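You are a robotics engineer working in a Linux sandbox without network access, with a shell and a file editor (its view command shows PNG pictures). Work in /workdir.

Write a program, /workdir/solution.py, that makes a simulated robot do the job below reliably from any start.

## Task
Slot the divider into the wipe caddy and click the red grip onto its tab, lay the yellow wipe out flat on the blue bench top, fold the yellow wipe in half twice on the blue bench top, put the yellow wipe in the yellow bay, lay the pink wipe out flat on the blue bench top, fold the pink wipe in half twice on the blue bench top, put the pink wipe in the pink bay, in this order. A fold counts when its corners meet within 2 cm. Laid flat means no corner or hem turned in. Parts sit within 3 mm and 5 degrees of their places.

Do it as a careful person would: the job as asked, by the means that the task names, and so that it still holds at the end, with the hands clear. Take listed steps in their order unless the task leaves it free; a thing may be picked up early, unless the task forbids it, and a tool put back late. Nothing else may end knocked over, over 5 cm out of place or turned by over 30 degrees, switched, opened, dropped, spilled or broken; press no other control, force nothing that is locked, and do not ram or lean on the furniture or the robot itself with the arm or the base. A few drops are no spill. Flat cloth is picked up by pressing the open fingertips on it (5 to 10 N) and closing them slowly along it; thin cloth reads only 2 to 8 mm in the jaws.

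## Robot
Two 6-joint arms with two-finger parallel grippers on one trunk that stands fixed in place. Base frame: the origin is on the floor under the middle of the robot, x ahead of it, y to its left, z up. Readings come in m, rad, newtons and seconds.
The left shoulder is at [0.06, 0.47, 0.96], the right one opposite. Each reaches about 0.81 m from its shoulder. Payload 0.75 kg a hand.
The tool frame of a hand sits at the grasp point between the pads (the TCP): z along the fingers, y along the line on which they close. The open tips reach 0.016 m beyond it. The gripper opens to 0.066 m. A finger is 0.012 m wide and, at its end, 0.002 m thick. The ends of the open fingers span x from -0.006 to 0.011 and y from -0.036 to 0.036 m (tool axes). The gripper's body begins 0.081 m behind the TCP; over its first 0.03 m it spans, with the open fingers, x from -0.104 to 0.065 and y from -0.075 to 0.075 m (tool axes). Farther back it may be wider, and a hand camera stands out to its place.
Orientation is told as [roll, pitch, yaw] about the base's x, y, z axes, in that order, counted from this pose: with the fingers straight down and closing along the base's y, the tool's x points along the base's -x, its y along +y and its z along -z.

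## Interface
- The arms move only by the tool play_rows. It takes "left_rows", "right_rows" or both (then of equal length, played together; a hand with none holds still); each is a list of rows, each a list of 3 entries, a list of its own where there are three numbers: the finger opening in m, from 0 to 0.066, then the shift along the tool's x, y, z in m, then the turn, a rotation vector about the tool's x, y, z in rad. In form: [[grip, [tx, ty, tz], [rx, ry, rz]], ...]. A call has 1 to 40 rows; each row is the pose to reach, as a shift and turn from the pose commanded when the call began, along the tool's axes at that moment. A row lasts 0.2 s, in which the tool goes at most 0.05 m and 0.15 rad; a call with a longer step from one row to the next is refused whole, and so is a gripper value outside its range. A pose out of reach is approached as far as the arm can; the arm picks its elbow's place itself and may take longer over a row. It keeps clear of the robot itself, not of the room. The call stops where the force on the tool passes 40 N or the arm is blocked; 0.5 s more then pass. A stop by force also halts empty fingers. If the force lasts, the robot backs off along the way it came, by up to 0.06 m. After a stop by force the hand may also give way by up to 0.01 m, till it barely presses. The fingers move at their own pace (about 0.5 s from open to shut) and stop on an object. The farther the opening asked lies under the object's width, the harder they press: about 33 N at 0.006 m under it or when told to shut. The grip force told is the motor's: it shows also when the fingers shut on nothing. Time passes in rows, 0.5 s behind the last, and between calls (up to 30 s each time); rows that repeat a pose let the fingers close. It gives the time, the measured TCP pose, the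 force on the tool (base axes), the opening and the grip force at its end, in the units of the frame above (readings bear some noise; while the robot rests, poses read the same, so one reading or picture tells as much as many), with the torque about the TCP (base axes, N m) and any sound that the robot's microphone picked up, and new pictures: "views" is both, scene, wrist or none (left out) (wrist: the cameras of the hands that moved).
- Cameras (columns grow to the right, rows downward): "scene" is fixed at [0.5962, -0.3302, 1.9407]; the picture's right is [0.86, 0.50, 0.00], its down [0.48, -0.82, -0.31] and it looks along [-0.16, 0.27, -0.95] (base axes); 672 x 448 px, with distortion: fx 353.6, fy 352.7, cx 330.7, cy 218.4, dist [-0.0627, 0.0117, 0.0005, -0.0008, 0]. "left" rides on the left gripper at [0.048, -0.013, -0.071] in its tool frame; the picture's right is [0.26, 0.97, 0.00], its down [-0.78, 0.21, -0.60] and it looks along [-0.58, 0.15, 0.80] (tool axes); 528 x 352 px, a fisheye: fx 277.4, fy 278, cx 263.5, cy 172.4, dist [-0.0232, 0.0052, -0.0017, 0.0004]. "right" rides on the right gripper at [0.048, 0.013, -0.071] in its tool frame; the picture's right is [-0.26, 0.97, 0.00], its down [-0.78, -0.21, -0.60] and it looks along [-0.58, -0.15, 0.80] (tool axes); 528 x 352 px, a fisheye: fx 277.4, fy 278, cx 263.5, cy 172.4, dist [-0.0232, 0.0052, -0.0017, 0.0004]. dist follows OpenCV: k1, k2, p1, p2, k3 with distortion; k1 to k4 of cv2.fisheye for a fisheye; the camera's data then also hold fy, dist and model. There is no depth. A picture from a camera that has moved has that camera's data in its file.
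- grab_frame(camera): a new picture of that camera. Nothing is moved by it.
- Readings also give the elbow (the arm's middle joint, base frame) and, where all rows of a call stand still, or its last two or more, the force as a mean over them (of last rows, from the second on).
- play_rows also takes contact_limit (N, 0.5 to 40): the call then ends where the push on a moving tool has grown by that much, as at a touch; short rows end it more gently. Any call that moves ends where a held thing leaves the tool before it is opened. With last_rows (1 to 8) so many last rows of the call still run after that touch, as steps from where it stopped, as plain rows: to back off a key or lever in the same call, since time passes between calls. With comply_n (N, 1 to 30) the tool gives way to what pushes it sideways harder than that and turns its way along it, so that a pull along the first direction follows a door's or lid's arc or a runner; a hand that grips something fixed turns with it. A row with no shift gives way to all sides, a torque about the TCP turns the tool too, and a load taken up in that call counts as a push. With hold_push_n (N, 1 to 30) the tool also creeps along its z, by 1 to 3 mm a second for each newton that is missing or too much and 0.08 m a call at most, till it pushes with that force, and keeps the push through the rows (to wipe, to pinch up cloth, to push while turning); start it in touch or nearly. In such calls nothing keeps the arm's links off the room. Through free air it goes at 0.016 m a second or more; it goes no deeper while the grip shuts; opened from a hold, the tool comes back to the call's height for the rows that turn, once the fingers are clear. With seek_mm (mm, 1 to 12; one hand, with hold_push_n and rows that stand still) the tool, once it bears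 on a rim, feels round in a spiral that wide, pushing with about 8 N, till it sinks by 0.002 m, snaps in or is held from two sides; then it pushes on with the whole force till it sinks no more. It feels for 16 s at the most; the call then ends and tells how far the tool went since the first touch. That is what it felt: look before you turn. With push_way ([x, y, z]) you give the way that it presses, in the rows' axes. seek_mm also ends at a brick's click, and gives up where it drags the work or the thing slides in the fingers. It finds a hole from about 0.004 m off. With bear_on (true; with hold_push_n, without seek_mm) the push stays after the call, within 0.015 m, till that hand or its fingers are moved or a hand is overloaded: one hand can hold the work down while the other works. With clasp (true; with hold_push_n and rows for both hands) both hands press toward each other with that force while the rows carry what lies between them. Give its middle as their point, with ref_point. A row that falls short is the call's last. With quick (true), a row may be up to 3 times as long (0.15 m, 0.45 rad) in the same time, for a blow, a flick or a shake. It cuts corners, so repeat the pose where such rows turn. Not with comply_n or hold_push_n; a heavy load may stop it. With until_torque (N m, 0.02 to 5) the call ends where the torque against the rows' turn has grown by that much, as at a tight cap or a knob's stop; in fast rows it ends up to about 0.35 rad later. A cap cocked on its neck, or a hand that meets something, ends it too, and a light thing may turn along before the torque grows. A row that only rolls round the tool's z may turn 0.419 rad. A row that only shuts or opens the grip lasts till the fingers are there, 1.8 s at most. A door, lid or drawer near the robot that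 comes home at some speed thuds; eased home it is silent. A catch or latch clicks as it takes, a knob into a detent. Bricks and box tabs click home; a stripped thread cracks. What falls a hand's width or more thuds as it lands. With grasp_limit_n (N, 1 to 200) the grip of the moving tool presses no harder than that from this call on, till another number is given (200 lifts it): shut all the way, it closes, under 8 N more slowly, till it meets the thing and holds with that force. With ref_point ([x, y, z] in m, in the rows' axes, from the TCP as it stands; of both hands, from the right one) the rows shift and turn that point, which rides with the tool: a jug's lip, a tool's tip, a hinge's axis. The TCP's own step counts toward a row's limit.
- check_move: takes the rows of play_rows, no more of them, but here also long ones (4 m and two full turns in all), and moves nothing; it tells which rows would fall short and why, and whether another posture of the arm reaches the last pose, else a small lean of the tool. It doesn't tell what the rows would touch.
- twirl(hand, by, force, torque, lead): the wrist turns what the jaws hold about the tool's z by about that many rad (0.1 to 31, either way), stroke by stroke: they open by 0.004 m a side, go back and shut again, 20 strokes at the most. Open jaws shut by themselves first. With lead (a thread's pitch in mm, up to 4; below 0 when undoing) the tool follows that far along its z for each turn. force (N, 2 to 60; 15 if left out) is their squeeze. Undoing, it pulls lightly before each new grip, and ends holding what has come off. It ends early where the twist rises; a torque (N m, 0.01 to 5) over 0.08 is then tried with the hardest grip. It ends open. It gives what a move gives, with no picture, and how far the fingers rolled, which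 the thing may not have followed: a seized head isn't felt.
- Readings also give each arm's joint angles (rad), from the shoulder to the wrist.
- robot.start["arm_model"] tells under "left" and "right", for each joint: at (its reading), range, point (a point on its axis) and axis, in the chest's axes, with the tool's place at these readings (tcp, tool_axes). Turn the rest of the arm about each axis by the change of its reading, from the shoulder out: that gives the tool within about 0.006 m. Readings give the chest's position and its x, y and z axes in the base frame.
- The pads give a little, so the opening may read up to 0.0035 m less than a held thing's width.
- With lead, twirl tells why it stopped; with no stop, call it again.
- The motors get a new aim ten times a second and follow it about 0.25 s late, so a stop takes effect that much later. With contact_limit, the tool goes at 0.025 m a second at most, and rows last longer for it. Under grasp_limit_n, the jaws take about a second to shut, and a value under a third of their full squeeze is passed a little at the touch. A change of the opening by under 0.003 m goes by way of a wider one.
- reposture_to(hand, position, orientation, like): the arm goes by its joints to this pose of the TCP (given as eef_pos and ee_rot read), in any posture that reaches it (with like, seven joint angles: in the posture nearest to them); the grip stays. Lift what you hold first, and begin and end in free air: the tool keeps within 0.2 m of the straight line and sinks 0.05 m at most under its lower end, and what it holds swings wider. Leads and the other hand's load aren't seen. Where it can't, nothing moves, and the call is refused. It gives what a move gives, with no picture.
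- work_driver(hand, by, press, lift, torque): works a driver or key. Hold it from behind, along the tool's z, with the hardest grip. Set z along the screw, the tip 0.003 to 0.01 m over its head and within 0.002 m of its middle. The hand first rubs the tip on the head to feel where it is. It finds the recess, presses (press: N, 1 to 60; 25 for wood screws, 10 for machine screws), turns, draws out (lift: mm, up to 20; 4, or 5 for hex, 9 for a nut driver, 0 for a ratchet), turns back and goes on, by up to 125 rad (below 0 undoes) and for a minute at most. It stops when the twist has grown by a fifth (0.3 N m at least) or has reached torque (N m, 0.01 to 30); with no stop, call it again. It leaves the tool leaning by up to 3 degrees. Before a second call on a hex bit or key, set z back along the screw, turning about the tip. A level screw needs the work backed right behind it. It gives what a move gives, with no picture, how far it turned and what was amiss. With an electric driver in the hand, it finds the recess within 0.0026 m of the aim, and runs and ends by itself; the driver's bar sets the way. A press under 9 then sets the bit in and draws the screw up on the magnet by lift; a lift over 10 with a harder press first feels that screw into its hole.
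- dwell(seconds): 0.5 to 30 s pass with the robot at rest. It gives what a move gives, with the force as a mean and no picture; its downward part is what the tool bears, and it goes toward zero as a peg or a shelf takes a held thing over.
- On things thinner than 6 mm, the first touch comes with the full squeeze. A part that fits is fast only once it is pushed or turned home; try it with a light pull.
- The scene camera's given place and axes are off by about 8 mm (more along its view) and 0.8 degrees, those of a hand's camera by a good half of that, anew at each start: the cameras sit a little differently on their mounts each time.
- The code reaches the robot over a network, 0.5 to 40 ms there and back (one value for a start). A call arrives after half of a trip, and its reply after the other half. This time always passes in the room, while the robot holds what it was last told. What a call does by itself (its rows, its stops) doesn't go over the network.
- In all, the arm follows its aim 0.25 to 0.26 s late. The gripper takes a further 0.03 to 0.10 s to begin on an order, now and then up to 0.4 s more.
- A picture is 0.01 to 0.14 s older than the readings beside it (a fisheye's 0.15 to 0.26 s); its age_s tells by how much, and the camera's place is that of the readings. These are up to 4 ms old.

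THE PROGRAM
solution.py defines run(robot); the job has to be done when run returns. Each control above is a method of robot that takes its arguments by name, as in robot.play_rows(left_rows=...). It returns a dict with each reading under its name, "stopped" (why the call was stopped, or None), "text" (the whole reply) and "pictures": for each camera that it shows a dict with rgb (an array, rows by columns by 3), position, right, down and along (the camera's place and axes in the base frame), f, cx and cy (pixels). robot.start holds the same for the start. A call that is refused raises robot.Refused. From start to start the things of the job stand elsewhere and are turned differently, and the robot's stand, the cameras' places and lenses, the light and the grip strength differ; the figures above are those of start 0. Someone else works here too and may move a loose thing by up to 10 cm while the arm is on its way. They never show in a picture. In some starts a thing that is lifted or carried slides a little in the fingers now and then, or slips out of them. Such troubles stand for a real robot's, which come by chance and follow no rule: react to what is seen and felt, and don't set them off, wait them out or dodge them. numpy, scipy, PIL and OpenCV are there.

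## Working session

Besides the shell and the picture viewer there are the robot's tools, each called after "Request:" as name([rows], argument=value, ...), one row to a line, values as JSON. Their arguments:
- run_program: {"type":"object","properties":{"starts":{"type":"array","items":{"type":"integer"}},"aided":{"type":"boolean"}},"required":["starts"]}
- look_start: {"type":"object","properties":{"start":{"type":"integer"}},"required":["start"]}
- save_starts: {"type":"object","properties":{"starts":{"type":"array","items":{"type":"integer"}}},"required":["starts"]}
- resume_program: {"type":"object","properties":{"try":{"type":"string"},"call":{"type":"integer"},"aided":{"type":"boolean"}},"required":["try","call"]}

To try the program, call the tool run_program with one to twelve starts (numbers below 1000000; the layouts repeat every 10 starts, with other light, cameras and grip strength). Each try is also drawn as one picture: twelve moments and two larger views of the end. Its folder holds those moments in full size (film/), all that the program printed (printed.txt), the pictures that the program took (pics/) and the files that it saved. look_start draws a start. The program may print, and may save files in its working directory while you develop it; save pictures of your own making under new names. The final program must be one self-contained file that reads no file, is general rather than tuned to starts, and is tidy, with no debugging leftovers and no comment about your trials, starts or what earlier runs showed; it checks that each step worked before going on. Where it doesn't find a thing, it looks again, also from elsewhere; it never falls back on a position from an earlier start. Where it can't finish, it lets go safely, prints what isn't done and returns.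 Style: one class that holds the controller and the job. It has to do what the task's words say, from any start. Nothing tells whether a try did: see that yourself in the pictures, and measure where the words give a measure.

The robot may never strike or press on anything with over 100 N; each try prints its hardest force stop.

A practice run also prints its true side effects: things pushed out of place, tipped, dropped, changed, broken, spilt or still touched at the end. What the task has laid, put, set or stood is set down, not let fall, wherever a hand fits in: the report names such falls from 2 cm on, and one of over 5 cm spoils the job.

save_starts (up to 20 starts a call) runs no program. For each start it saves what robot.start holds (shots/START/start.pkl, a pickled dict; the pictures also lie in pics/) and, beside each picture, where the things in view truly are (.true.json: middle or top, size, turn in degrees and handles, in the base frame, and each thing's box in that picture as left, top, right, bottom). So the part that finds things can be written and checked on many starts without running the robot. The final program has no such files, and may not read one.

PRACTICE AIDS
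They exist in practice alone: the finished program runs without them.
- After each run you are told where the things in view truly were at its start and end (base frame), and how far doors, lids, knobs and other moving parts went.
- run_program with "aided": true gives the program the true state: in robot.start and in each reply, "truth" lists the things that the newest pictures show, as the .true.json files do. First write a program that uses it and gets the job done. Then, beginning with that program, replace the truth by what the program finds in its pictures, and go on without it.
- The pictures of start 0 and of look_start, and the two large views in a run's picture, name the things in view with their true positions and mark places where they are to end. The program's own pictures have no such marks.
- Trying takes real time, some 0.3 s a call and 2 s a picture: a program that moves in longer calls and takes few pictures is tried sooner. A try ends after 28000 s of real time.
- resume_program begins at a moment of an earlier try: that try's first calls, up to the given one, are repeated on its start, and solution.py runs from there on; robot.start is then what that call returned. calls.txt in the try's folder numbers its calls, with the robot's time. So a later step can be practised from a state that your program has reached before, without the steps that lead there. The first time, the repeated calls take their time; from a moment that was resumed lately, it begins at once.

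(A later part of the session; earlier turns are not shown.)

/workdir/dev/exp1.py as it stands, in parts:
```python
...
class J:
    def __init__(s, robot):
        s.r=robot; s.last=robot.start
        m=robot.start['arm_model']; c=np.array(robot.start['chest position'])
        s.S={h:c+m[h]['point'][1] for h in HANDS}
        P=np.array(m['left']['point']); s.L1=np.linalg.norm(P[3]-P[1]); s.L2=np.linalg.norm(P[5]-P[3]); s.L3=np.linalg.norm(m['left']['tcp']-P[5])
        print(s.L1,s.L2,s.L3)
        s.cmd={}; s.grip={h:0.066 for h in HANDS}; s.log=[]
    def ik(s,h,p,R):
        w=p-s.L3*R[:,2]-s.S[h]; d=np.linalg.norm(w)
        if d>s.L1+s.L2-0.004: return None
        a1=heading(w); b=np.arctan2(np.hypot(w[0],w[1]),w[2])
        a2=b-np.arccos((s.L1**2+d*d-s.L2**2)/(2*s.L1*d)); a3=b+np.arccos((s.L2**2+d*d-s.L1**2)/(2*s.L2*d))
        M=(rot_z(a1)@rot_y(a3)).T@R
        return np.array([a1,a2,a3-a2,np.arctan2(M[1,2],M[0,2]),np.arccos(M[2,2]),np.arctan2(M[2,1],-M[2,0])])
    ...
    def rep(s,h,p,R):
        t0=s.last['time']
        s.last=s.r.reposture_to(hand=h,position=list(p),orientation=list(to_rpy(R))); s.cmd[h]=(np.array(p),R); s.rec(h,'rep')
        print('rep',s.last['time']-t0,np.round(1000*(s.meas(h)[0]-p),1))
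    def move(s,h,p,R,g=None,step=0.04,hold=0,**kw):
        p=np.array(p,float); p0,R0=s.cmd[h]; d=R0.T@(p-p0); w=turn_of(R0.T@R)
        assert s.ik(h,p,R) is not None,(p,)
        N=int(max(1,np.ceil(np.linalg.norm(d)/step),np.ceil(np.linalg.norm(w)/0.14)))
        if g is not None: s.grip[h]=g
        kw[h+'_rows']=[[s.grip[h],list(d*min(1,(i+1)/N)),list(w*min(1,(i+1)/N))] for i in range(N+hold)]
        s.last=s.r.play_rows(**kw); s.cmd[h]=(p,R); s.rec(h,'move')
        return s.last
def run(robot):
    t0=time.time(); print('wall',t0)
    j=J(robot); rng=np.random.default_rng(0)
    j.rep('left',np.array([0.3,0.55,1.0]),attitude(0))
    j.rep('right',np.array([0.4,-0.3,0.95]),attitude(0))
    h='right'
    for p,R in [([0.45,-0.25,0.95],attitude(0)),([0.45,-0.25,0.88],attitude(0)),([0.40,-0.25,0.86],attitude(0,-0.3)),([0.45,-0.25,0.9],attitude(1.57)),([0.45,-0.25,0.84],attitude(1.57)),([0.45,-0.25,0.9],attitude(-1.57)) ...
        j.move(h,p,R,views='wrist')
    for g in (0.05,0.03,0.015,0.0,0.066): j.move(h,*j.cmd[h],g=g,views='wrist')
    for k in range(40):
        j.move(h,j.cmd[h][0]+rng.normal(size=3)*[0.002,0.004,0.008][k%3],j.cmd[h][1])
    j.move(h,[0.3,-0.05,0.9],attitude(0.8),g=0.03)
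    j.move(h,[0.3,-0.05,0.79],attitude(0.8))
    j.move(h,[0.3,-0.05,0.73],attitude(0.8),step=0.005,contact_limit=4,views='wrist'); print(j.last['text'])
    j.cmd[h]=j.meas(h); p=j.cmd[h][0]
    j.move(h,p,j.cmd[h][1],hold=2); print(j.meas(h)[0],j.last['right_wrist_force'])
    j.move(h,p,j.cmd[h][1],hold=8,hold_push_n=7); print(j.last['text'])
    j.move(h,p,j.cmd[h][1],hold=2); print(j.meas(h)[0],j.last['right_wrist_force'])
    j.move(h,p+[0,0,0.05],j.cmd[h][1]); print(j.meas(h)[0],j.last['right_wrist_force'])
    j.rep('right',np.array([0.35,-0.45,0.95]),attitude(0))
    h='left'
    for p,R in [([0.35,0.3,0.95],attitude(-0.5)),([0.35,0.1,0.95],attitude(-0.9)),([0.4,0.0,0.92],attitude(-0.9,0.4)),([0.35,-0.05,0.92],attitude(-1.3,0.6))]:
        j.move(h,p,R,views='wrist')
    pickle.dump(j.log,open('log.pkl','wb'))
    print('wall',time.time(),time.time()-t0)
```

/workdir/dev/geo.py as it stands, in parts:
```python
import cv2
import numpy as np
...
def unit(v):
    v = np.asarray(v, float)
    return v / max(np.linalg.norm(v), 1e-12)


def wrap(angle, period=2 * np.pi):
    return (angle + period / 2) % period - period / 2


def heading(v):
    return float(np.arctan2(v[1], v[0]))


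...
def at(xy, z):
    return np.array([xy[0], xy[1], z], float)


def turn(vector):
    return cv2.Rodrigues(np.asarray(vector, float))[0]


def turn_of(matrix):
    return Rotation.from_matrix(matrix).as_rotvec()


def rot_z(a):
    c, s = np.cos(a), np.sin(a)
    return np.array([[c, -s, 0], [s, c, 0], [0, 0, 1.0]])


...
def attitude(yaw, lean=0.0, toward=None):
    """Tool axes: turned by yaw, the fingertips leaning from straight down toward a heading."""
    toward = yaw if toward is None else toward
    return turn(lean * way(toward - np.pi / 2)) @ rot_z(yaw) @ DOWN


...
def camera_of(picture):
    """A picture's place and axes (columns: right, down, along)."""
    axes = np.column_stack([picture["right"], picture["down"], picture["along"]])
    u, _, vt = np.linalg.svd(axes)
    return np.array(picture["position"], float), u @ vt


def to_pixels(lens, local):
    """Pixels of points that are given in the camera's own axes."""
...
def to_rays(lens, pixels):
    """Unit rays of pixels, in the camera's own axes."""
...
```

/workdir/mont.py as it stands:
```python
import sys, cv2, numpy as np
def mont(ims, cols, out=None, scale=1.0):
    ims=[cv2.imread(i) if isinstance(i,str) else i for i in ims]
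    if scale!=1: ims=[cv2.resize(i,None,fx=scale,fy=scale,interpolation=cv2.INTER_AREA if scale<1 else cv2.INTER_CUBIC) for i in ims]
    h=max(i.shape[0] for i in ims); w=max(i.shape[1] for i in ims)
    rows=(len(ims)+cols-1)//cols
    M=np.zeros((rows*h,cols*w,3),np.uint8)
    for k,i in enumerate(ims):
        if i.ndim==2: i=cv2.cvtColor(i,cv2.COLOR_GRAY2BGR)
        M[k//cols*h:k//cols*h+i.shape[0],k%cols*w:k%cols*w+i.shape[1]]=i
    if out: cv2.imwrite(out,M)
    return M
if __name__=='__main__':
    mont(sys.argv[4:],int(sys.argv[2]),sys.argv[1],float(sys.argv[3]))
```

View /workdir/v/a.png

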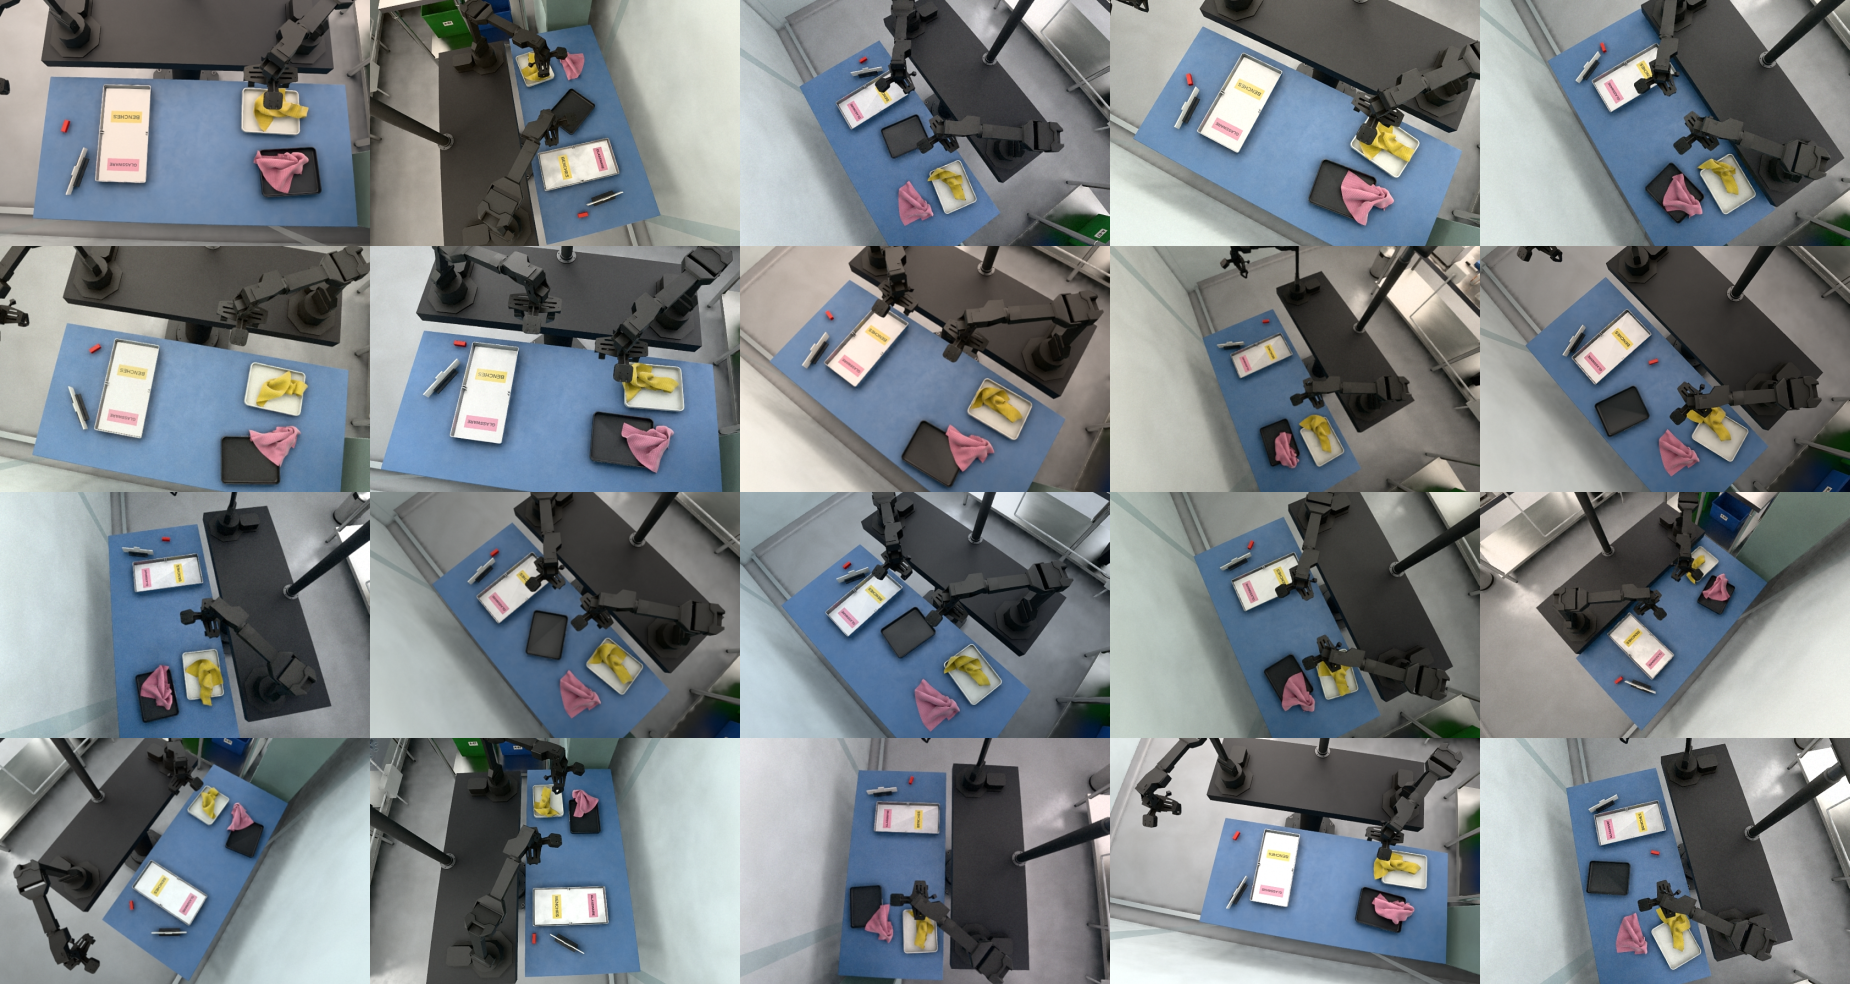

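```bash
cd /workdir; cat > dev/vis.py <<'E'


# ---------------------------------------------------------------- pictures

def make_view(picture):
    """A picture with its camera pose and its colours, balanced on the blue of the bench."""
    rgb = cv2.GaussianBlur(picture["rgb"].astype(np.float32), (0, 0), 0.6) + 4.0
    u, v = np.log(rgb[..., 0] / rgb[..., 1]), np.log(rgb[..., 2] / rgb[..., 1])
    light = rgb.max(2)
    bench = (v - u > 0.3) & (v - u < 0.95) & (u < -0.08) & (v > 0.1) & (light > 80)
    if bench.sum() > 1500:
        u -= np.clip(np.median(u[bench]) + 0.29, -0.12, 0.12)
        v -= np.clip(np.median(v[bench]) - 0.25, -0.12, 0.12)
    place, axes = camera_of(picture)
    lit = light > 45
    return SimpleNamespace(
        lens=picture, place=place, axes=axes, rgb=rgb, light=light, u=u, v=v,
        blue=lit & (v - u > 0.3) & (u < -0.1) & (v > 0.08),
        yellow=lit & (v < -0.3) & (u > -0.15) & (u < 0.45),
        pink=lit & (u > 0.2) & (v > -0.06) & (v > 0.5 * u - 0.36),
        red=lit & (u > 0.6) & (v < 0.5 * u - 0.36))


def project(view, points):
    return to_pixels(view.lens, (np.asarray(points, float) - view.place) @ view.axes)


def rays(view, pixels):
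    return to_rays(view.lens, pixels) @ view.axes.T


def on_plane(view, pixels, z):
    """Where the rays of these pixels meet the level z."""
    d = rays(view, pixels)
    return view.place + d * ((z - view.place[2]) / np.minimum(d[..., 2], -1e-3))[..., None]


def sample(image, pixels):
    pixels = np.asarray(pixels, np.float32)
    flat = pixels.reshape(-1, 2)
    values = ndimage.map_coordinates(np.asarray(image, np.float32), [flat[:, 1], flat[:, 0]], order=1)
    return values.reshape(pixels.shape[:-1])


def in_frame(view, pixels, margin=4):
    rows, columns = view.light.shape
    u, v = pixels[..., 0], pixels[..., 1]
    return (u > margin) & (u < columns - 1 - margin) & (v > margin) & (v < rows - 1 - margin)


def rectangle(centre, length, width, yaw=0.0):
    """Corners, counter-clockwise, of a level rectangle."""
    signs = np.array([[-1, -1, 0], [1, -1, 0], [1, 1, 0], [-1, 1, 0]])
    return np.asarray(centre, float) + (signs * [length / 2, width / 2, 0]) @ rot_z(yaw).T


def outline(corners, spacing):
    """Points along a polygon, with the direction of the side and the way out at each."""
    points, alongs, outs = [], [], []
    middle = np.mean(corners, 0)
    for a, b in zip(corners, np.roll(corners, -1, 0)):
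        count = max(3, int(np.linalg.norm(b - a) / spacing))
        along = unit(b - a)
        out = (a - middle) - along * ((a - middle) @ along)
        points += [a + (b - a) * t for t in (np.arange(count) + 1) / (count + 1)]
        alongs += [along] * count
        outs += [unit(out)] * count
    return np.array(points), np.array(alongs), np.array(outs)


def find_edges(view, field, inner, outer, points, alongs, outs, reach):
    """Looks across a modelled edge for the place where field falls from inner to outer pixels.

    Gives the indices of the points for which one was found, and its pixel for each."""
    pixels = project(view, points)
    tangent = project(view, points + 0.001 * alongs) - pixels
    normal = tangent[:, ::-1] * [1, -1] / (np.linalg.norm(tangent, axis=1, keepdims=True) + 1e-9)
    normal *= np.sign(np.sum(normal * (project(view, points + 0.001 * outs) - pixels), 1))[:, None]
    steps = np.arange(-reach - 3, reach + 3.1, 0.5)
    line = pixels[:, None] + steps[None, :, None] * normal[:, None]
    values = sample(field, line)
    fall = values[:, 4:-8] - values[:, 8:-4]
    fits = (sample(inner, line[:, :-12]) > 0.5) & (sample(outer, line[:, 12:]) > 0.5) & in_frame(view, line[:, 6:-6])
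    best = np.argmax(np.where(fits, fall, -1) * (1 - 0.4 * np.abs(steps[6:-6]) / reach), 1)
    found = np.flatnonzero(fits[np.arange(len(best)), best] & (best > 0) & (best < fall.shape[1] - 1)
                           & ((points - view.place) @ view.axes[:, 2] > 0))
    left, mid, right = (fall[found, best[found] + k] for k in (-1, 0, 1))
    shift = np.clip((right - left) / (2 * np.maximum(2 * mid - left - right, 1e-6)), -2, 2)
    return found, pixels[found] + (steps[6:-6][best[found]] + 0.5 * shift)[:, None] * normal[found]


def line_misfit(view, place, seen, points, alongs):
    """How many pixels the rays that were seen pass beside their modelled lines."""
    normals = np.cross(points - place, alongs)
    return view.lens["f"] * np.sum(seen * normals, 1) / np.linalg.norm(normals, axis=1)
E
sed -i 's/^import cv2$/from types import SimpleNamespace\n\nimport cv2/' dev/geo.py
cat > dev/tools.py <<'E'
import sys,pickle,json,glob; sys.path.insert(0,'/workdir'); sys.path.insert(0,'/workdir/dev')
exec(open('/workdir/dev/geo.py').read()); exec(open('/workdir/dev/vis.py').read())
from mont import mont
np.set_printoptions(precision=4,suppress=True,linewidth=200)
def poly(im,view,P,col=(0,255,0),s=1,closed=True):
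    P=np.array(P,float); n=len(P)
    for i in range(n if closed else n-1):
        q=project(view,np.linspace(P[i],P[(i+1)%n],30))
        cv2.polylines(im,[np.int32(np.clip((q+0.5)*s-0.5,-5000,5000)*16)],False,col,1,cv2.LINE_AA,4)
def dots(im,q,col=(0,0,255),s=1,r=1):
    for p in np.reshape(q,(-1,2)): cv2.circle(im,tuple(np.int32(np.clip((p+0.5)*s-0.5,-5000,5000)*16).tolist()),int(r*16),col,-1,cv2.LINE_AA,4)
def bgr(pic,s=1):
    pic=getattr(pic,'lens',pic)
    im=cv2.cvtColor(pic['rgb'],cv2.COLOR_RGB2BGR)
    return im if s==1 else cv2.resize(im,None,fx=s,fy=s,interpolation=cv2.INTER_CUBIC)
def load(path):
    p=json.load(open(path[:-4]+'.json')); p['rgb']=cv2.cvtColor(cv2.imread(path),cv2.COLOR_BGR2RGB); p['dist']=np.array(p['dist']); return p
def text(im,t,y=14,col=(0,0,255)): cv2.putText(im,str(t),(4,y),0,0.5,col,1,cv2.LINE_AA)
E
cat > dev/t_cam.py <<'E'
from tools import *
def fitcam(view,c,use=(0,1,2,3),yl=-0.07,pl=0.13,dbg=None):
    c=at(c,0.744); p0,R0=view.place.copy(),view.axes.copy()
    pale=(view.light>100)&~view.blue&~view.yellow&~view.pink
    r,g,b=view.rgb.transpose(2,0,1)
    rim=outline(rectangle(c+[0,0,0.036],0.4,0.2),0.008); 
    groups=[(g-b,view.yellow,pale,outline(rectangle(c+[yl,0,0],0.05,0.13),0.005)),(r-g,view.pink,pale,outline(rectangle(c+[pl,0,0],0.05,0.13),0.005)),
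            (b-r,view.blue,(view.light>70)&~view.blue&~view.yellow&~view.pink,outline(rectangle(c+[0.055,0.3,-0.004],0.59,1.29),0.015)),(r-b,pale,view.blue,rim)]
    x=np.zeros(6)
    for reach,sc in ((30,6),(20,3),(8,1.5),(4,0.7),(3,0.5)):
        S=[];P=[];A=[];Q=[];G=[]
        for k in use:
            f,i,o,(p,a,n)=groups[k]
            if k>=2:
                m=np.sum((p-view.place)*n,1)>0; p,a,n=p[m],a[m],n[m]
            idx,q=find_edges(view,f,i,o,p,a,n,reach); S.append(to_rays(view.lens,q)); P.append(p[idx]);A.append(a[idx]);Q.append(q);G.append(idx*0+k)
        S,P,A,Q,G=map(np.concatenate,(S,P,A,Q,G))
        def res(x): return np.r_[line_misfit(view,p0+x[:3],S@(turn(x[3:])@R0).T,P,A)/sc,x[:3]/0.015,x[3:]/0.08]
        o=least_squares(res,x,loss='cauchy',x_scale=0.01); x=o.x
        view.place,view.axes=p0+x[:3],turn(x[3:])@R0
    e=o.fun[:-6]*sc
    cov=np.linalg.inv(o.jac.T@o.jac)
    return x,[(int((G==k).sum()),round(float(np.median(np.abs(e[G==k]))),2) if (G==k).any() else 0) for k in use],Q,np.sqrt(np.diag(cov))
if __name__=='__main__':
    np.set_printoptions(precision=1)
    ims=[];D=[]
    for s,c in ((13,(0.455,-0.25)),(5,(0.505,-0.25)),(0,(0.455,-0.25)),(6,(0.455,-0.25))):
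        L=pickle.load(open(f'runs/005_start{s}/log.pkl','rb'))
        for i,e in enumerate(L):
            if e['h'] not in e['last']['pictures'] or 15<=i<=19: continue
            v=make_view(e['last']['pictures'][e['h']]); p0,R0=v.place,v.axes
            x,n,Q,sd=fitcam(v,c)
            p,R=e['meas']; tcp=v.place+turn(x[3:])@(p-p0)
            D.append(dict(s=s,h=e['h'],q=e['qm'],p=p,R=R,p0=p0,R0=R0,x=x,sd=sd,i=i))
            if s in(13,5): print(s,i,e['h'][0],'dcam',1000*x[:3],'rot',np.degrees(x[3:]),'dtcp',1000*(tcp-p),'tool',1000*R.T@(tcp-p),np.degrees(R.T@x[3:]),n,'%.1f'%(1000*sd[:3].max()))
            if s==5 and i in(2,4,5,8,10,12):
                im=bgr(v); poly(im,v,rectangle(at(c,0.78),0.4,0.2)); poly(im,v,rectangle(at(c,0.74)+[0.055,0.3,0],0.59,1.29)); dots(im,Q); ims.append(im)
    mont(ims,3,'v/a.png'); pickle.dump(D,open('v/camerr.pkl','wb'))
E
python3 dev/t_cam.py
```

```text
13 2 r dcam [-0.5 -9.   2.8] rot [3.1 2.6 0.8] dtcp [-3.6 -4.5  0.2] tool [ 3.6 -4.5 -0.1] [-3.1  2.5 -0.9] [(37, 0.04), (72, 0.1), (58, 0.46), (75, 0.34)] 0.4
13 3 r dcam [ 4.4 -1.4 11.6] rot [2.7 2.6 0.5] dtcp [1.3 2.3 9. ] tool [-1.2  2.3 -9. ] [-2.7  2.6 -0.6] [(34, 0.11), (72, 0.14), (49, 0.15), (68, 0.29)] 0.3
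13 4 r dcam [ 6.  -1.8  2.9] rot [3.3 1.4 0.1] dtcp [4.  2.8 1.7] tool [-3.3  2.8 -2.9] [-3.1  1.4 -1.1] [(68, 0.07), (72, 0.12), (16, 0.21), (48, 0.48)] 0.2
13 5 r dcam [-2.9 -0.2 -1.2] rot [ 1.1  3.6 -1. ] dtcp [-6.5  1.1 -0.7] tool [-1.1  6.5  0.9] [-3.6 -1.1  0.9] [(46, 0.22), (58, 0.18), (26, 0.09), (51, 0.44)] 0.3
13 6 r dcam [-0.6 -2.5  5.2] rot [1.6 3.2 0.3] dtcp [-4.8 -0.6  6. ] tool [ 0.6  4.8 -6. ] [-3.2 -1.6 -0.3] [(41, 0.15), (54, 0.18), (14, 0.35), (38, 0.65)] 0.6
13 7 r dcam [ 3.4 -7.3 -1.1] rot [2.3 1.5 1.7] dtcp [ 3.  -5.  -2.6] tool [-5.   3.1  2.6] [ 1.4  2.2 -1.8] [(60, 0.14), (45, 0.14), (37, 0.13), (36, 0.58)] 0.4
13 8 r dcam [ 5.6 -7.3  7.9] rot [2.  1.5 0.2] dtcp [ 3.9 -4.8  6.6] tool [-4.9  3.8 -6.7] [ 1.5  2.  -0.2] [(69, 0.11), (35, 0.18), (33, 0.19), (30, 0.4)] 0.3
13 9 r dcam [2.7 1.2 1.3] rot [ 1.9  2.7 -0.6] dtcp [ 0.3  2.4 -0.6] tool [-1.4  1.8  1. ] [-2.9  1.2  1.4] [(0, 0), (72, 0.1), (53, 0.12), (73, 0.27)] 0.4
13 10 r dcam [  6.4 -10.4  -0.1] rot [ 2.3  2.6 -0.2] dtcp [ 3.2 -7.6 -0.9] tool [ 3.2 -7.6  0.9] [-3.5  0.1  0.1] [(21, 0.17), (64, 0.08), (89, 0.15), (42, 0.34)] 0.5
13 11 r dcam [ 0.1 -3.3  9.9] rot [-0.6  4.3  0.9] dtcp [-4.3 -2.9  5.3] tool [ 2.8  1.  -6.8] [-2.8  3.4  0.2] [(0, 0), (36, 0.07), (57, 0.09), (11, 0.08)] 1.3
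13 12 r dcam [ 4.2 10.3 -4.5] rot [3.8 1.5 1.1] dtcp [ 2.1 15.8 -4.7] tool [-9.4 12.9  4.6] [-4.  -0.5 -1.2] [(24, 0.28), (72, 0.21), (74, 0.47), (66, 0.25)] 0.8
13 13 r dcam [ 1.5 -0.9 -3.1] rot [3.2 2.3 0.9] dtcp [-1.9  3.5 -2.4] tool [-2.   3.5  2.5] [-3.7 -1.4 -1. ] [(56, 0.17), (64, 0.12), (94, 0.08), (34, 0.79)] 0.3
13 14 r dcam [ 7.3 -7.4  2.2] rot [2.8 2.6 1.2] dtcp [ 4.2 -2.9 -0.3] tool [-4.2 -2.9  0.2] [-2.8  2.6 -1.3] [(33, 0.12), (72, 0.26), (49, 0.12), (67, 0.3)] 0.3
13 62 r dcam [-0.3 -0.   0.1] rot [0.1 0.  0.2] dtcp [-0.4  0.3  0.2] tool [ 0.1  0.5 -0.2] [-0.1 -0.  -0.2] [(0, 0), (0, 0), (4, 0.08), (0, 0)] 15.0
13 68 l dcam [ 3.1 18.  12.4] rot [-0.6  1.8  1.2] dtcp [ 1.  18.1 11.1] tool [  8.1  16.3 -10.9] [ 1.5  1.3 -1.1] [(0, 0), (0, 0), (87, 0.05), (0, 0)] 4.2
13 69 l dcam [ 9.5 36.9  6.9] rot [-0.3  1.9  0.3] dtcp [ 7.2 36.7  5.8] tool [24.2 28.7 -5.3] [ 1.7  0.9 -0.2] [(0, 0), (66, 0.18), (68, 0.09), (41, 0.29)] 2.4
13 70 l dcam [-0.5 27.3 14.1] rot [ 2.8  3.  -1.6] dtcp [-4.5 28.3  9.2] tool [ 20.1  14.1 -17.4] [1.2 4.  1.3] [(0, 0), (67, 0.12), (67, 0.11), (54, 0.35)] 1.2
13 71 l dcam [ 4.4 12.5  7.3] rot [2.2 0.9 0.4] dtcp [ 4.4 14.2  4. ] tool [  8.4   8.1 -10.1] [-0.   2.4 -0.5] [(59, 0.09), (46, 0.14), (48, 0.19), (51, 0.54)] 1.0
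5 2 r dcam [-10.2 -11.7   2.2] rot [ 0.3  0.1 -0.4] dtcp [-10.4 -11.6   2.1] tool [ 10.5 -11.6  -1.7] [-0.3  0.1  0.4] [(72, 0.14), (72, 0.13), (70, 0.29), (82, 0.29)] 0.3
5 3 r dcam [ 2.1  2.5 19.3] rot [-0.   0.3 -0.2] dtcp [ 1.7  2.4 19.1] tool [ -1.5   2.3 -19.1] [0.  0.3 0.2] [(65, 0.1), (72, 0.15), (54, 0.35), (81, 0.26)] 0.4
5 4 r dcam [6.7 1.2 4.1] rot [-0.  -2.8 -0.3] dtcp [10.5  1.1  5.4] tool [-8.4  1.  -8.3] [-0.1 -2.8  0.3] [(62, 0.09), (72, 0.14), (24, 0.42), (59, 0.22)] 0.2
5 5 r dcam [-4.6  3.7  1.1] rot [-0.8  0.9 -3.2] dtcp [-3.1  2.   0.3] tool [-2.   3.1 -0.2] [-0.9  0.7  3.2] [(57, 0.16), (60, 0.09), (28, 0.11), (65, 0.24)] 0.2
5 6 r dcam [ 0.1  1.6 13.4] rot [-0.1  0.7 -0.4] dtcp [-0.4  1.4 13.2] tool [ -1.3   0.5 -13.2] [-0.7  0.1  0.4] [(55, 0.18), (60, 0.12), (27, 0.17), (52, 0.32)] 0.2
5 7 r dcam [ 1.5  0.4 -0.5] rot [-0.1  0.5  2.7] dtcp [ 3.3 -0.3 -0.4] tool [-0.3  3.3  0.2] [ 0.4 -0.2 -2.7] [(52, 0.12), (49, 0.09), (48, 0.82), (42, 0.22)] 0.3
5 8 r dcam [ 4.3 -0.  15.3] rot [-0.3  0.5 -0.3] dtcp [ 3.5 -0.3 15.7] tool [ -0.4   3.4 -15.7] [ 0.5 -0.3  0.3] [(57, 0.07), (48, 0.09), (30, 0.21), (26, 0.28)] 0.2
5 9 r dcam [1.2 5.5 0.3] rot [ 0.5  0.3 -3.1] dtcp [2.2 2.7 0.2] tool [-3.3  1.   0.7] [ 0.2 -0.   3.2] [(32, 0.13), (65, 0.14), (64, 0.13), (81, 0.27)] 0.3
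5 10 r dcam [  6.3 -16.6  -1.6] rot [ 1.2 -1.3 -2.4] dtcp [  9. -17.  -0.] tool [  6.  -18.2   0.2] [ 0.1 -1.8  2.4] [(52, 0.18), (50, 0.09), (75, 0.23), (45, 0.2)] 0.5
5 11 r dcam [-4.9 -0.6 13.8] rot [-2.8  3.1 -0.5] dtcp [-7.2 -3.5  8.6] tool [  3.7   2.7 -10.8] [-0.   4.1  0.6] [(0, 0), (48, 0.09), (51, 0.13), (15, 0.27)] 1.9
5 12 r dcam [ 3.7 16.6 -3.7] rot [ 0.7 -0.4  0.5] dtcp [ 4.  18.  -3.2] tool [-12.1  13.9   3.2] [-0.5 -0.7 -0.5] [(20, 0.29), (72, 0.26), (81, 0.4), (71, 0.23)] 0.8
5 13 r dcam [-11.    2.9   3.8] rot [ 0.4  0.7 -1.7] dtcp [-10.8   2.3   3.6] tool [ 3.9 10.4 -3.3] [-0.8  0.   1.6] [(30, 0.11), (72, 0.2), (84, 0.17), (41, 0.37)] 0.4
5 14 r dcam [  7.  -10.5   1.6] rot [0.1 0.2 1.7] dtcp [ 7.1 -9.   1.4] tool [-7.  -9.1 -1.5] [-0.   0.2 -1.7] [(62, 0.11), (72, 0.14), (51, 0.32), (78, 0.26)] 0.3
5 62 r dcam [ 2.1 -0.   3.6] rot [-1.4  1.1  0.7] dtcp [ 0.4 -1.2  2.2] tool [ 0.6 -1.2 -2.2] [ 0.2  1.7 -0.7] [(0, 0), (12, 0.2), (0, 0), (0, 0)] 15.0
5 68 l dcam [ 7.3 17.4 -6.3] rot [-0.5 -0.2 -0.6] dtcp [ 7.5 16.3 -6. ] tool [ 1.1 17.9  6.2] [ 0.3 -0.4  0.6] [(0, 0), (0, 0), (79, 0.06), (9, 0.42)] 2.7
5 69 l dcam [14.  36.8 -8. ] rot [-1.1  0.2 -1.1] dtcp [13.2 34.7 -7.6] tool [18.7 31.9  8.2] [ 0.8 -0.7  1.1] [(48, 0.16), (65, 0.16), (81, 0.2), (55, 0.75)] 1.3
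5 70 l dcam [ 6.9 26.   4.9] rot [ 2.8  1.6 -3.1] dtcp [ 2.9 25.6  1.1] tool [16.7 18.2 -7.4] [0.7 3.2 3.1] [(32, 0.21), (67, 0.13), (65, 0.25), (52, 0.64)] 1.3
5 71 l dcam [11.9 -0.7  0.4] rot [ 1.5 -0.7  0.9] dtcp [13.5  0.8 -1.1] tool [-1.9 13.2  2.3] [-1.4  1.3 -0.3] [(59, 0.11), (27, 0.08), (47, 0.11), (43, 0.3)] 1.2
```

View /workdir/v/a.png

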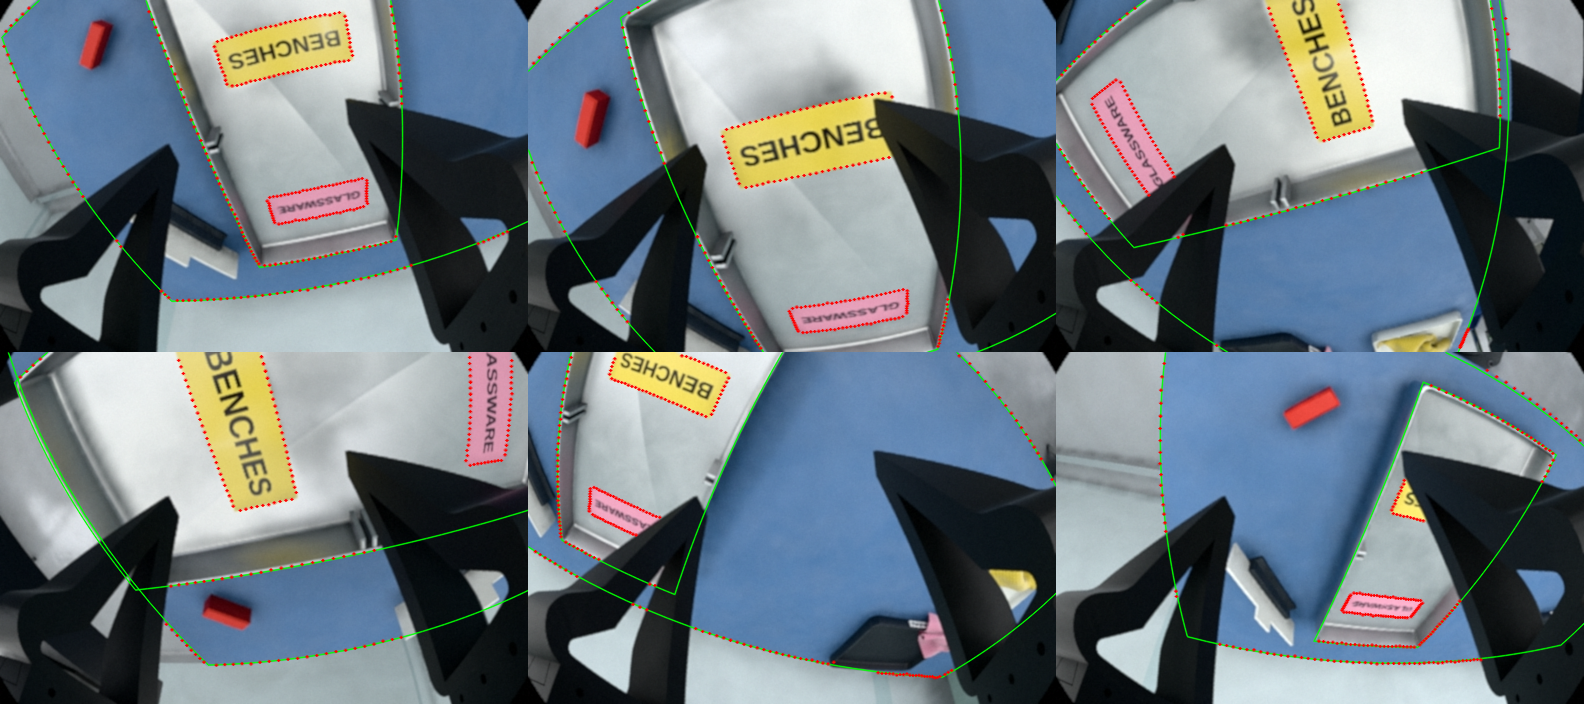

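```bash
cd /workdir; python3 - <<'E'
s=open('dev/exp1.py').read()
s=s[:s.index('def run(robot)')]+'''
def run(robot):
    j=J(robot); rng=np.random.default_rng(0)
    j.rep('left',np.array([0.3,0.55,1.0]),attitude(0))
    j.rep('right',np.array([0.4,-0.3,0.95]),attitude(0))
    for h in ('right','left'):
        n=0; sg=1 if h=='right' else -1
        while n<(26 if h=='right' else 20):
            p=np.array([rng.uniform(0.25,0.6),rng.uniform(-0.5,0.1) if h=='right' else rng.uniform(-0.1,0.3),rng.uniform(0.86,0.98)])
            az=heading(p-j.S[h]); toc=heading(np.array([0.5,-0.25,0])-p)
            yaw=az+rng.uniform(-1.5,1.5) if h=='right' and p[1]<-0.15 else (toc+rng.uniform(-0.7,0.7))
            if abs(wrap(yaw-az))>2.2: continue
            R=attitude(yaw,rng.uniform(0,0.6),az+rng.uniform(-0.6,0.6))
            p0,R0=j.cmd[h]; w=turn_of(R0.T@R)
            qs=[j.ik(h,p0+(p-p0)*t,R0@turn(w*t)) for t in np.linspace(0,1,8)]
            if any(q is None or abs(q[5])>2.8 or abs(q[3])>1.5 or q[4]<0.3 for q in qs): continue
            j.move(h,p,R,hold=2,views='wrist'); n+=1
        if h=='right': j.rep('right',np.array([0.3,-0.55,1.0]),attitude(0))
    pickle.dump(j.log,open('log.pkl','wb'))
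'''
s=s.replace("print(s.L1,s.L2,s.L3)","").replace("print('rep'","('rep'")
open('dev/exp2.py','w').write(s)
E
cat dev/geo.py dev/exp2.py > solution.py
```

```text
(no output)
```

Request:
run_program(starts=[13,5,0,6])

```text
start 13: the program ran to its end; ended at 133 s after 49 calls; force stops 0; side effects: none; picture: runs/007_start13/film.png
truly, at the start (base frame, m): divider middle [0.585, -0.442, 0.779], turned 3.0 degrees; red grip middle [0.467, -0.509, 0.751], turned -137.0 degrees; yellow wipe middle [0.337, 0.394, 0.761], its own corners [[0.308, 0.498, 0.745], [0.342, 0.421, 0.745], [0.436, 0.345, 0.774], [0.25, 0.382, 0.745]], 28% lying open; blue bench top top [0.51, 0.05, 0.74], turned -90.0 degrees; yellow bay top [0.355, -0.25, 0.744], turned -90.0 degrees; pink wipe middle [0.569, 0.414, 0.765], its own corners [[0.592, 0.491, 0.742], [0.534, 0.413, 0.741], [0.508, 0.288, 0.745], [0.679, 0.44, 0.755]], 29% lying open; pink bay top [0.555, -0.25, 0.744], turned -90.0 degrees; white wash tray middle [0.34, 0.378, 0.752], turned -99.0 degrees; black wash tray middle [0.593, 0.298, 0.752], turned -84.0 degrees; divider rest middle [0.585, -0.442, 0.752], turned 3.0 degrees
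truly, at the end (base frame, m): divider middle [0.585, -0.442, 0.779], turned 3.0 degrees; red grip middle [0.467, -0.509, 0.751], turned -137.0 degrees; yellow wipe middle [0.337, 0.394, 0.761], its own corners [[0.308, 0.498, 0.745], [0.342, 0.421, 0.745], [0.436, 0.345, 0.774], [0.25, 0.382, 0.745]], 28% lying open; blue bench top top [0.51, 0.05, 0.74], turned -90.0 degrees; yellow bay top [0.355, -0.25, 0.744], turned -90.0 degrees; pink wipe middle [0.569, 0.414, 0.765], its own corners [[0.592, 0.491, 0.742], [0.534, 0.413, 0.741], [0.508, 0.288, 0.745], [0.679, 0.44, 0.755]], 29% lying open; pink bay top [0.555, -0.25, 0.744], turned -90.0 degrees; wipe caddy middle [0.455, -0.25, 0.76], turned -90.0 degrees; black wash tray middle [0.593, 0.298, 0.752], turned -84.0 degrees; divider rest middle [0.585, -0.442, 0.752], turned 3.0 degrees; white wash tray middle [0.34, 0.378, 0.752], turned -99.0 degrees

start 5: the program ran to its end; ended at 134 s after 49 calls; force stops 0; side effects: none; picture: runs/007_start5/film.png
truly, at the start (base frame, m): divider middle [0.63, -0.44, 0.779], turned 34.0 degrees; red grip middle [0.361, -0.435, 0.751], turned 133.0 degrees; yellow wipe middle [0.391, 0.406, 0.762], its own corners [[0.371, 0.518, 0.746], [0.389, 0.42, 0.745], [0.492, 0.326, 0.758], [0.316, 0.428, 0.752]], 20% lying open; blue bench top top [0.56, 0.05, 0.74], turned -90.0 degrees; yellow bay top [0.405, -0.25, 0.744], turned -90.0 degrees; pink wipe middle [0.609, 0.416, 0.765], its own corners [[0.639, 0.484, 0.742], [0.581, 0.417, 0.741], [0.596, 0.285, 0.742], [0.723, 0.435, 0.743]], 25% lying open; pink bay top [0.605, -0.25, 0.744], turned -90.0 degrees; white wash tray middle [0.404, 0.373, 0.752], turned -93.0 degrees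; black wash tray middle [0.715, 0.304, 0.752], turned -81.0 degrees
truly, at the end (base frame, m): divider middle [0.63, -0.44, 0.779], turned 34.0 degrees; red grip middle [0.361, -0.435, 0.751], turned 133.0 degrees; yellow wipe middle [0.391, 0.406, 0.762], its own corners [[0.371, 0.518, 0.746], [0.389, 0.42, 0.745], [0.492, 0.326, 0.758], [0.316, 0.428, 0.752]], 20% lying open; blue bench top top [0.56, 0.05, 0.74], turned -90.0 degrees; yellow bay top [0.405, -0.25, 0.744], turned -90.0 degrees; pink wipe middle [0.609, 0.416, 0.765], its own corners [[0.639, 0.484, 0.742], [0.581, 0.417, 0.741], [0.596, 0.285, 0.742], [0.723, 0.435, 0.743]], 25% lying open; pink bay top [0.605, -0.25, 0.744], turned -90.0 degrees; wipe caddy middle [0.505, -0.25, 0.76], turned -90.0 degrees; white wash tray middle [0.404, 0.373, 0.752], turned -93.0 degrees; divider rest middle [0.63, -0.44, 0.752], turned 34.0 degrees; black wash tray middle [0.715, 0.304, 0.752], turned -81.0 degrees

start 0: the program ran to its end; ended at 135 s after 49 calls; force stops 0; side effects: none; picture: runs/007_start0/film.png
truly, at the start (base frame, m): divider middle [0.617, -0.428, 0.779], turned -16.0 degrees; red grip middle [0.433, -0.501, 0.751], turned -13.0 degrees; yellow wipe middle [0.337, 0.4, 0.765], its own corners [[0.321, 0.513, 0.741], [0.325, 0.408, 0.745], [0.435, 0.328, 0.754], [0.25, 0.416, 0.775]], 28% lying open; blue bench top top [0.51, 0.05, 0.74], turned -90.0 degrees; yellow bay top [0.355, -0.25, 0.744], turned -90.0 degrees; pink wipe middle [0.569, 0.405, 0.762], its own corners [[0.605, 0.476, 0.745], [0.536, 0.43, 0.745], [0.515, 0.291, 0.777], [0.682, 0.417, 0.745]], 27% lying open; pink bay top [0.555, -0.25, 0.744], turned -90.0 degrees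; white wash tray middle [0.346, 0.354, 0.752], turned -92.0 degrees; divider rest middle [0.617, -0.428, 0.752], turned -16.0 degrees
truly, at the end (base frame, m): divider middle [0.617, -0.428, 0.779], turned -16.0 degrees; red grip middle [0.433, -0.501, 0.751], turned -13.0 degrees; yellow wipe middle [0.337, 0.4, 0.765], its own corners [[0.321, 0.513, 0.741], [0.325, 0.408, 0.745], [0.435, 0.328, 0.754], [0.25, 0.416, 0.775]], 28% lying open; blue bench top top [0.51, 0.05, 0.74], turned -90.0 degrees; yellow bay top [0.355, -0.25, 0.744], turned -90.0 degrees; pink wipe middle [0.569, 0.405, 0.762], its own corners [[0.605, 0.476, 0.745], [0.536, 0.43, 0.745], [0.515, 0.291, 0.777], [0.682, 0.417, 0.745]], 27% lying open; pink bay top [0.555, -0.25, 0.744], turned -90.0 degrees; wipe caddy middle [0.455, -0.25, 0.76], turned -90.0 degrees; white wash tray middle [0.346, 0.354, 0.752], turned -92.0 degrees; divider rest middle [0.617, -0.428, 0.752], turned -16.0 degrees

start 6: the program ran to its end; ended at 134 s after 49 calls; force stops 0; side effects: none; picture: runs/007_start6/film.png
truly, at the start (base frame, m): divider middle [0.428, -0.441, 0.779], turned -30.0 degrees; red grip middle [0.26, -0.413, 0.751], turned -92.0 degrees; yellow wipe middle [0.336, 0.403, 0.764], its own corners [[0.323, 0.524, 0.745], [0.344, 0.419, 0.745], [0.432, 0.318, 0.746], [0.263, 0.423, 0.755]], 25% lying open; blue bench top top [0.51, 0.05, 0.74], turned -90.0 degrees; yellow bay top [0.355, -0.25, 0.744], turned -90.0 degrees; pink wipe middle [0.574, 0.422, 0.766], its own corners [[0.593, 0.491, 0.741], [0.552, 0.42, 0.745], [0.512, 0.312, 0.745], [0.688, 0.445, 0.741]], 27% lying open; pink bay top [0.555, -0.25, 0.744], turned -90.0 degrees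; wipe caddy middle [0.455, -0.25, 0.76], turned -90.0 degrees; black wash tray middle [0.58, 0.304, 0.752], turned -91.0 degrees; white wash tray middle [0.351, 0.427, 0.752], turned -88.0 degrees
truly, at the end (base frame, m): divider middle [0.428, -0.441, 0.779], turned -30.0 degrees; red grip middle [0.26, -0.413, 0.751], turned -92.0 degrees; yellow wipe middle [0.336, 0.403, 0.764], its own corners [[0.323, 0.524, 0.745], [0.344, 0.419, 0.745], [0.432, 0.318, 0.746], [0.263, 0.423, 0.755]], 25% lying open; blue bench top top [0.51, 0.05, 0.74], turned -90.0 degrees; yellow bay top [0.355, -0.25, 0.744], turned -90.0 degrees; pink wipe middle [0.574, 0.422, 0.766], its own corners [[0.593, 0.491, 0.741], [0.552, 0.42, 0.745], [0.512, 0.312, 0.745], [0.688, 0.445, 0.741]], 27% lying open; pink bay top [0.555, -0.25, 0.744], turned -90.0 degrees; wipe caddy middle [0.455, -0.25, 0.76], turned -90.0 degrees; divider rest middle [0.428, -0.441, 0.752], turned -30.0 degrees; black wash tray middle [0.58, 0.304, 0.752], turned -91.0 degrees; white wash tray middle [0.351, 0.427, 0.752], turned -88.0 degrees
```

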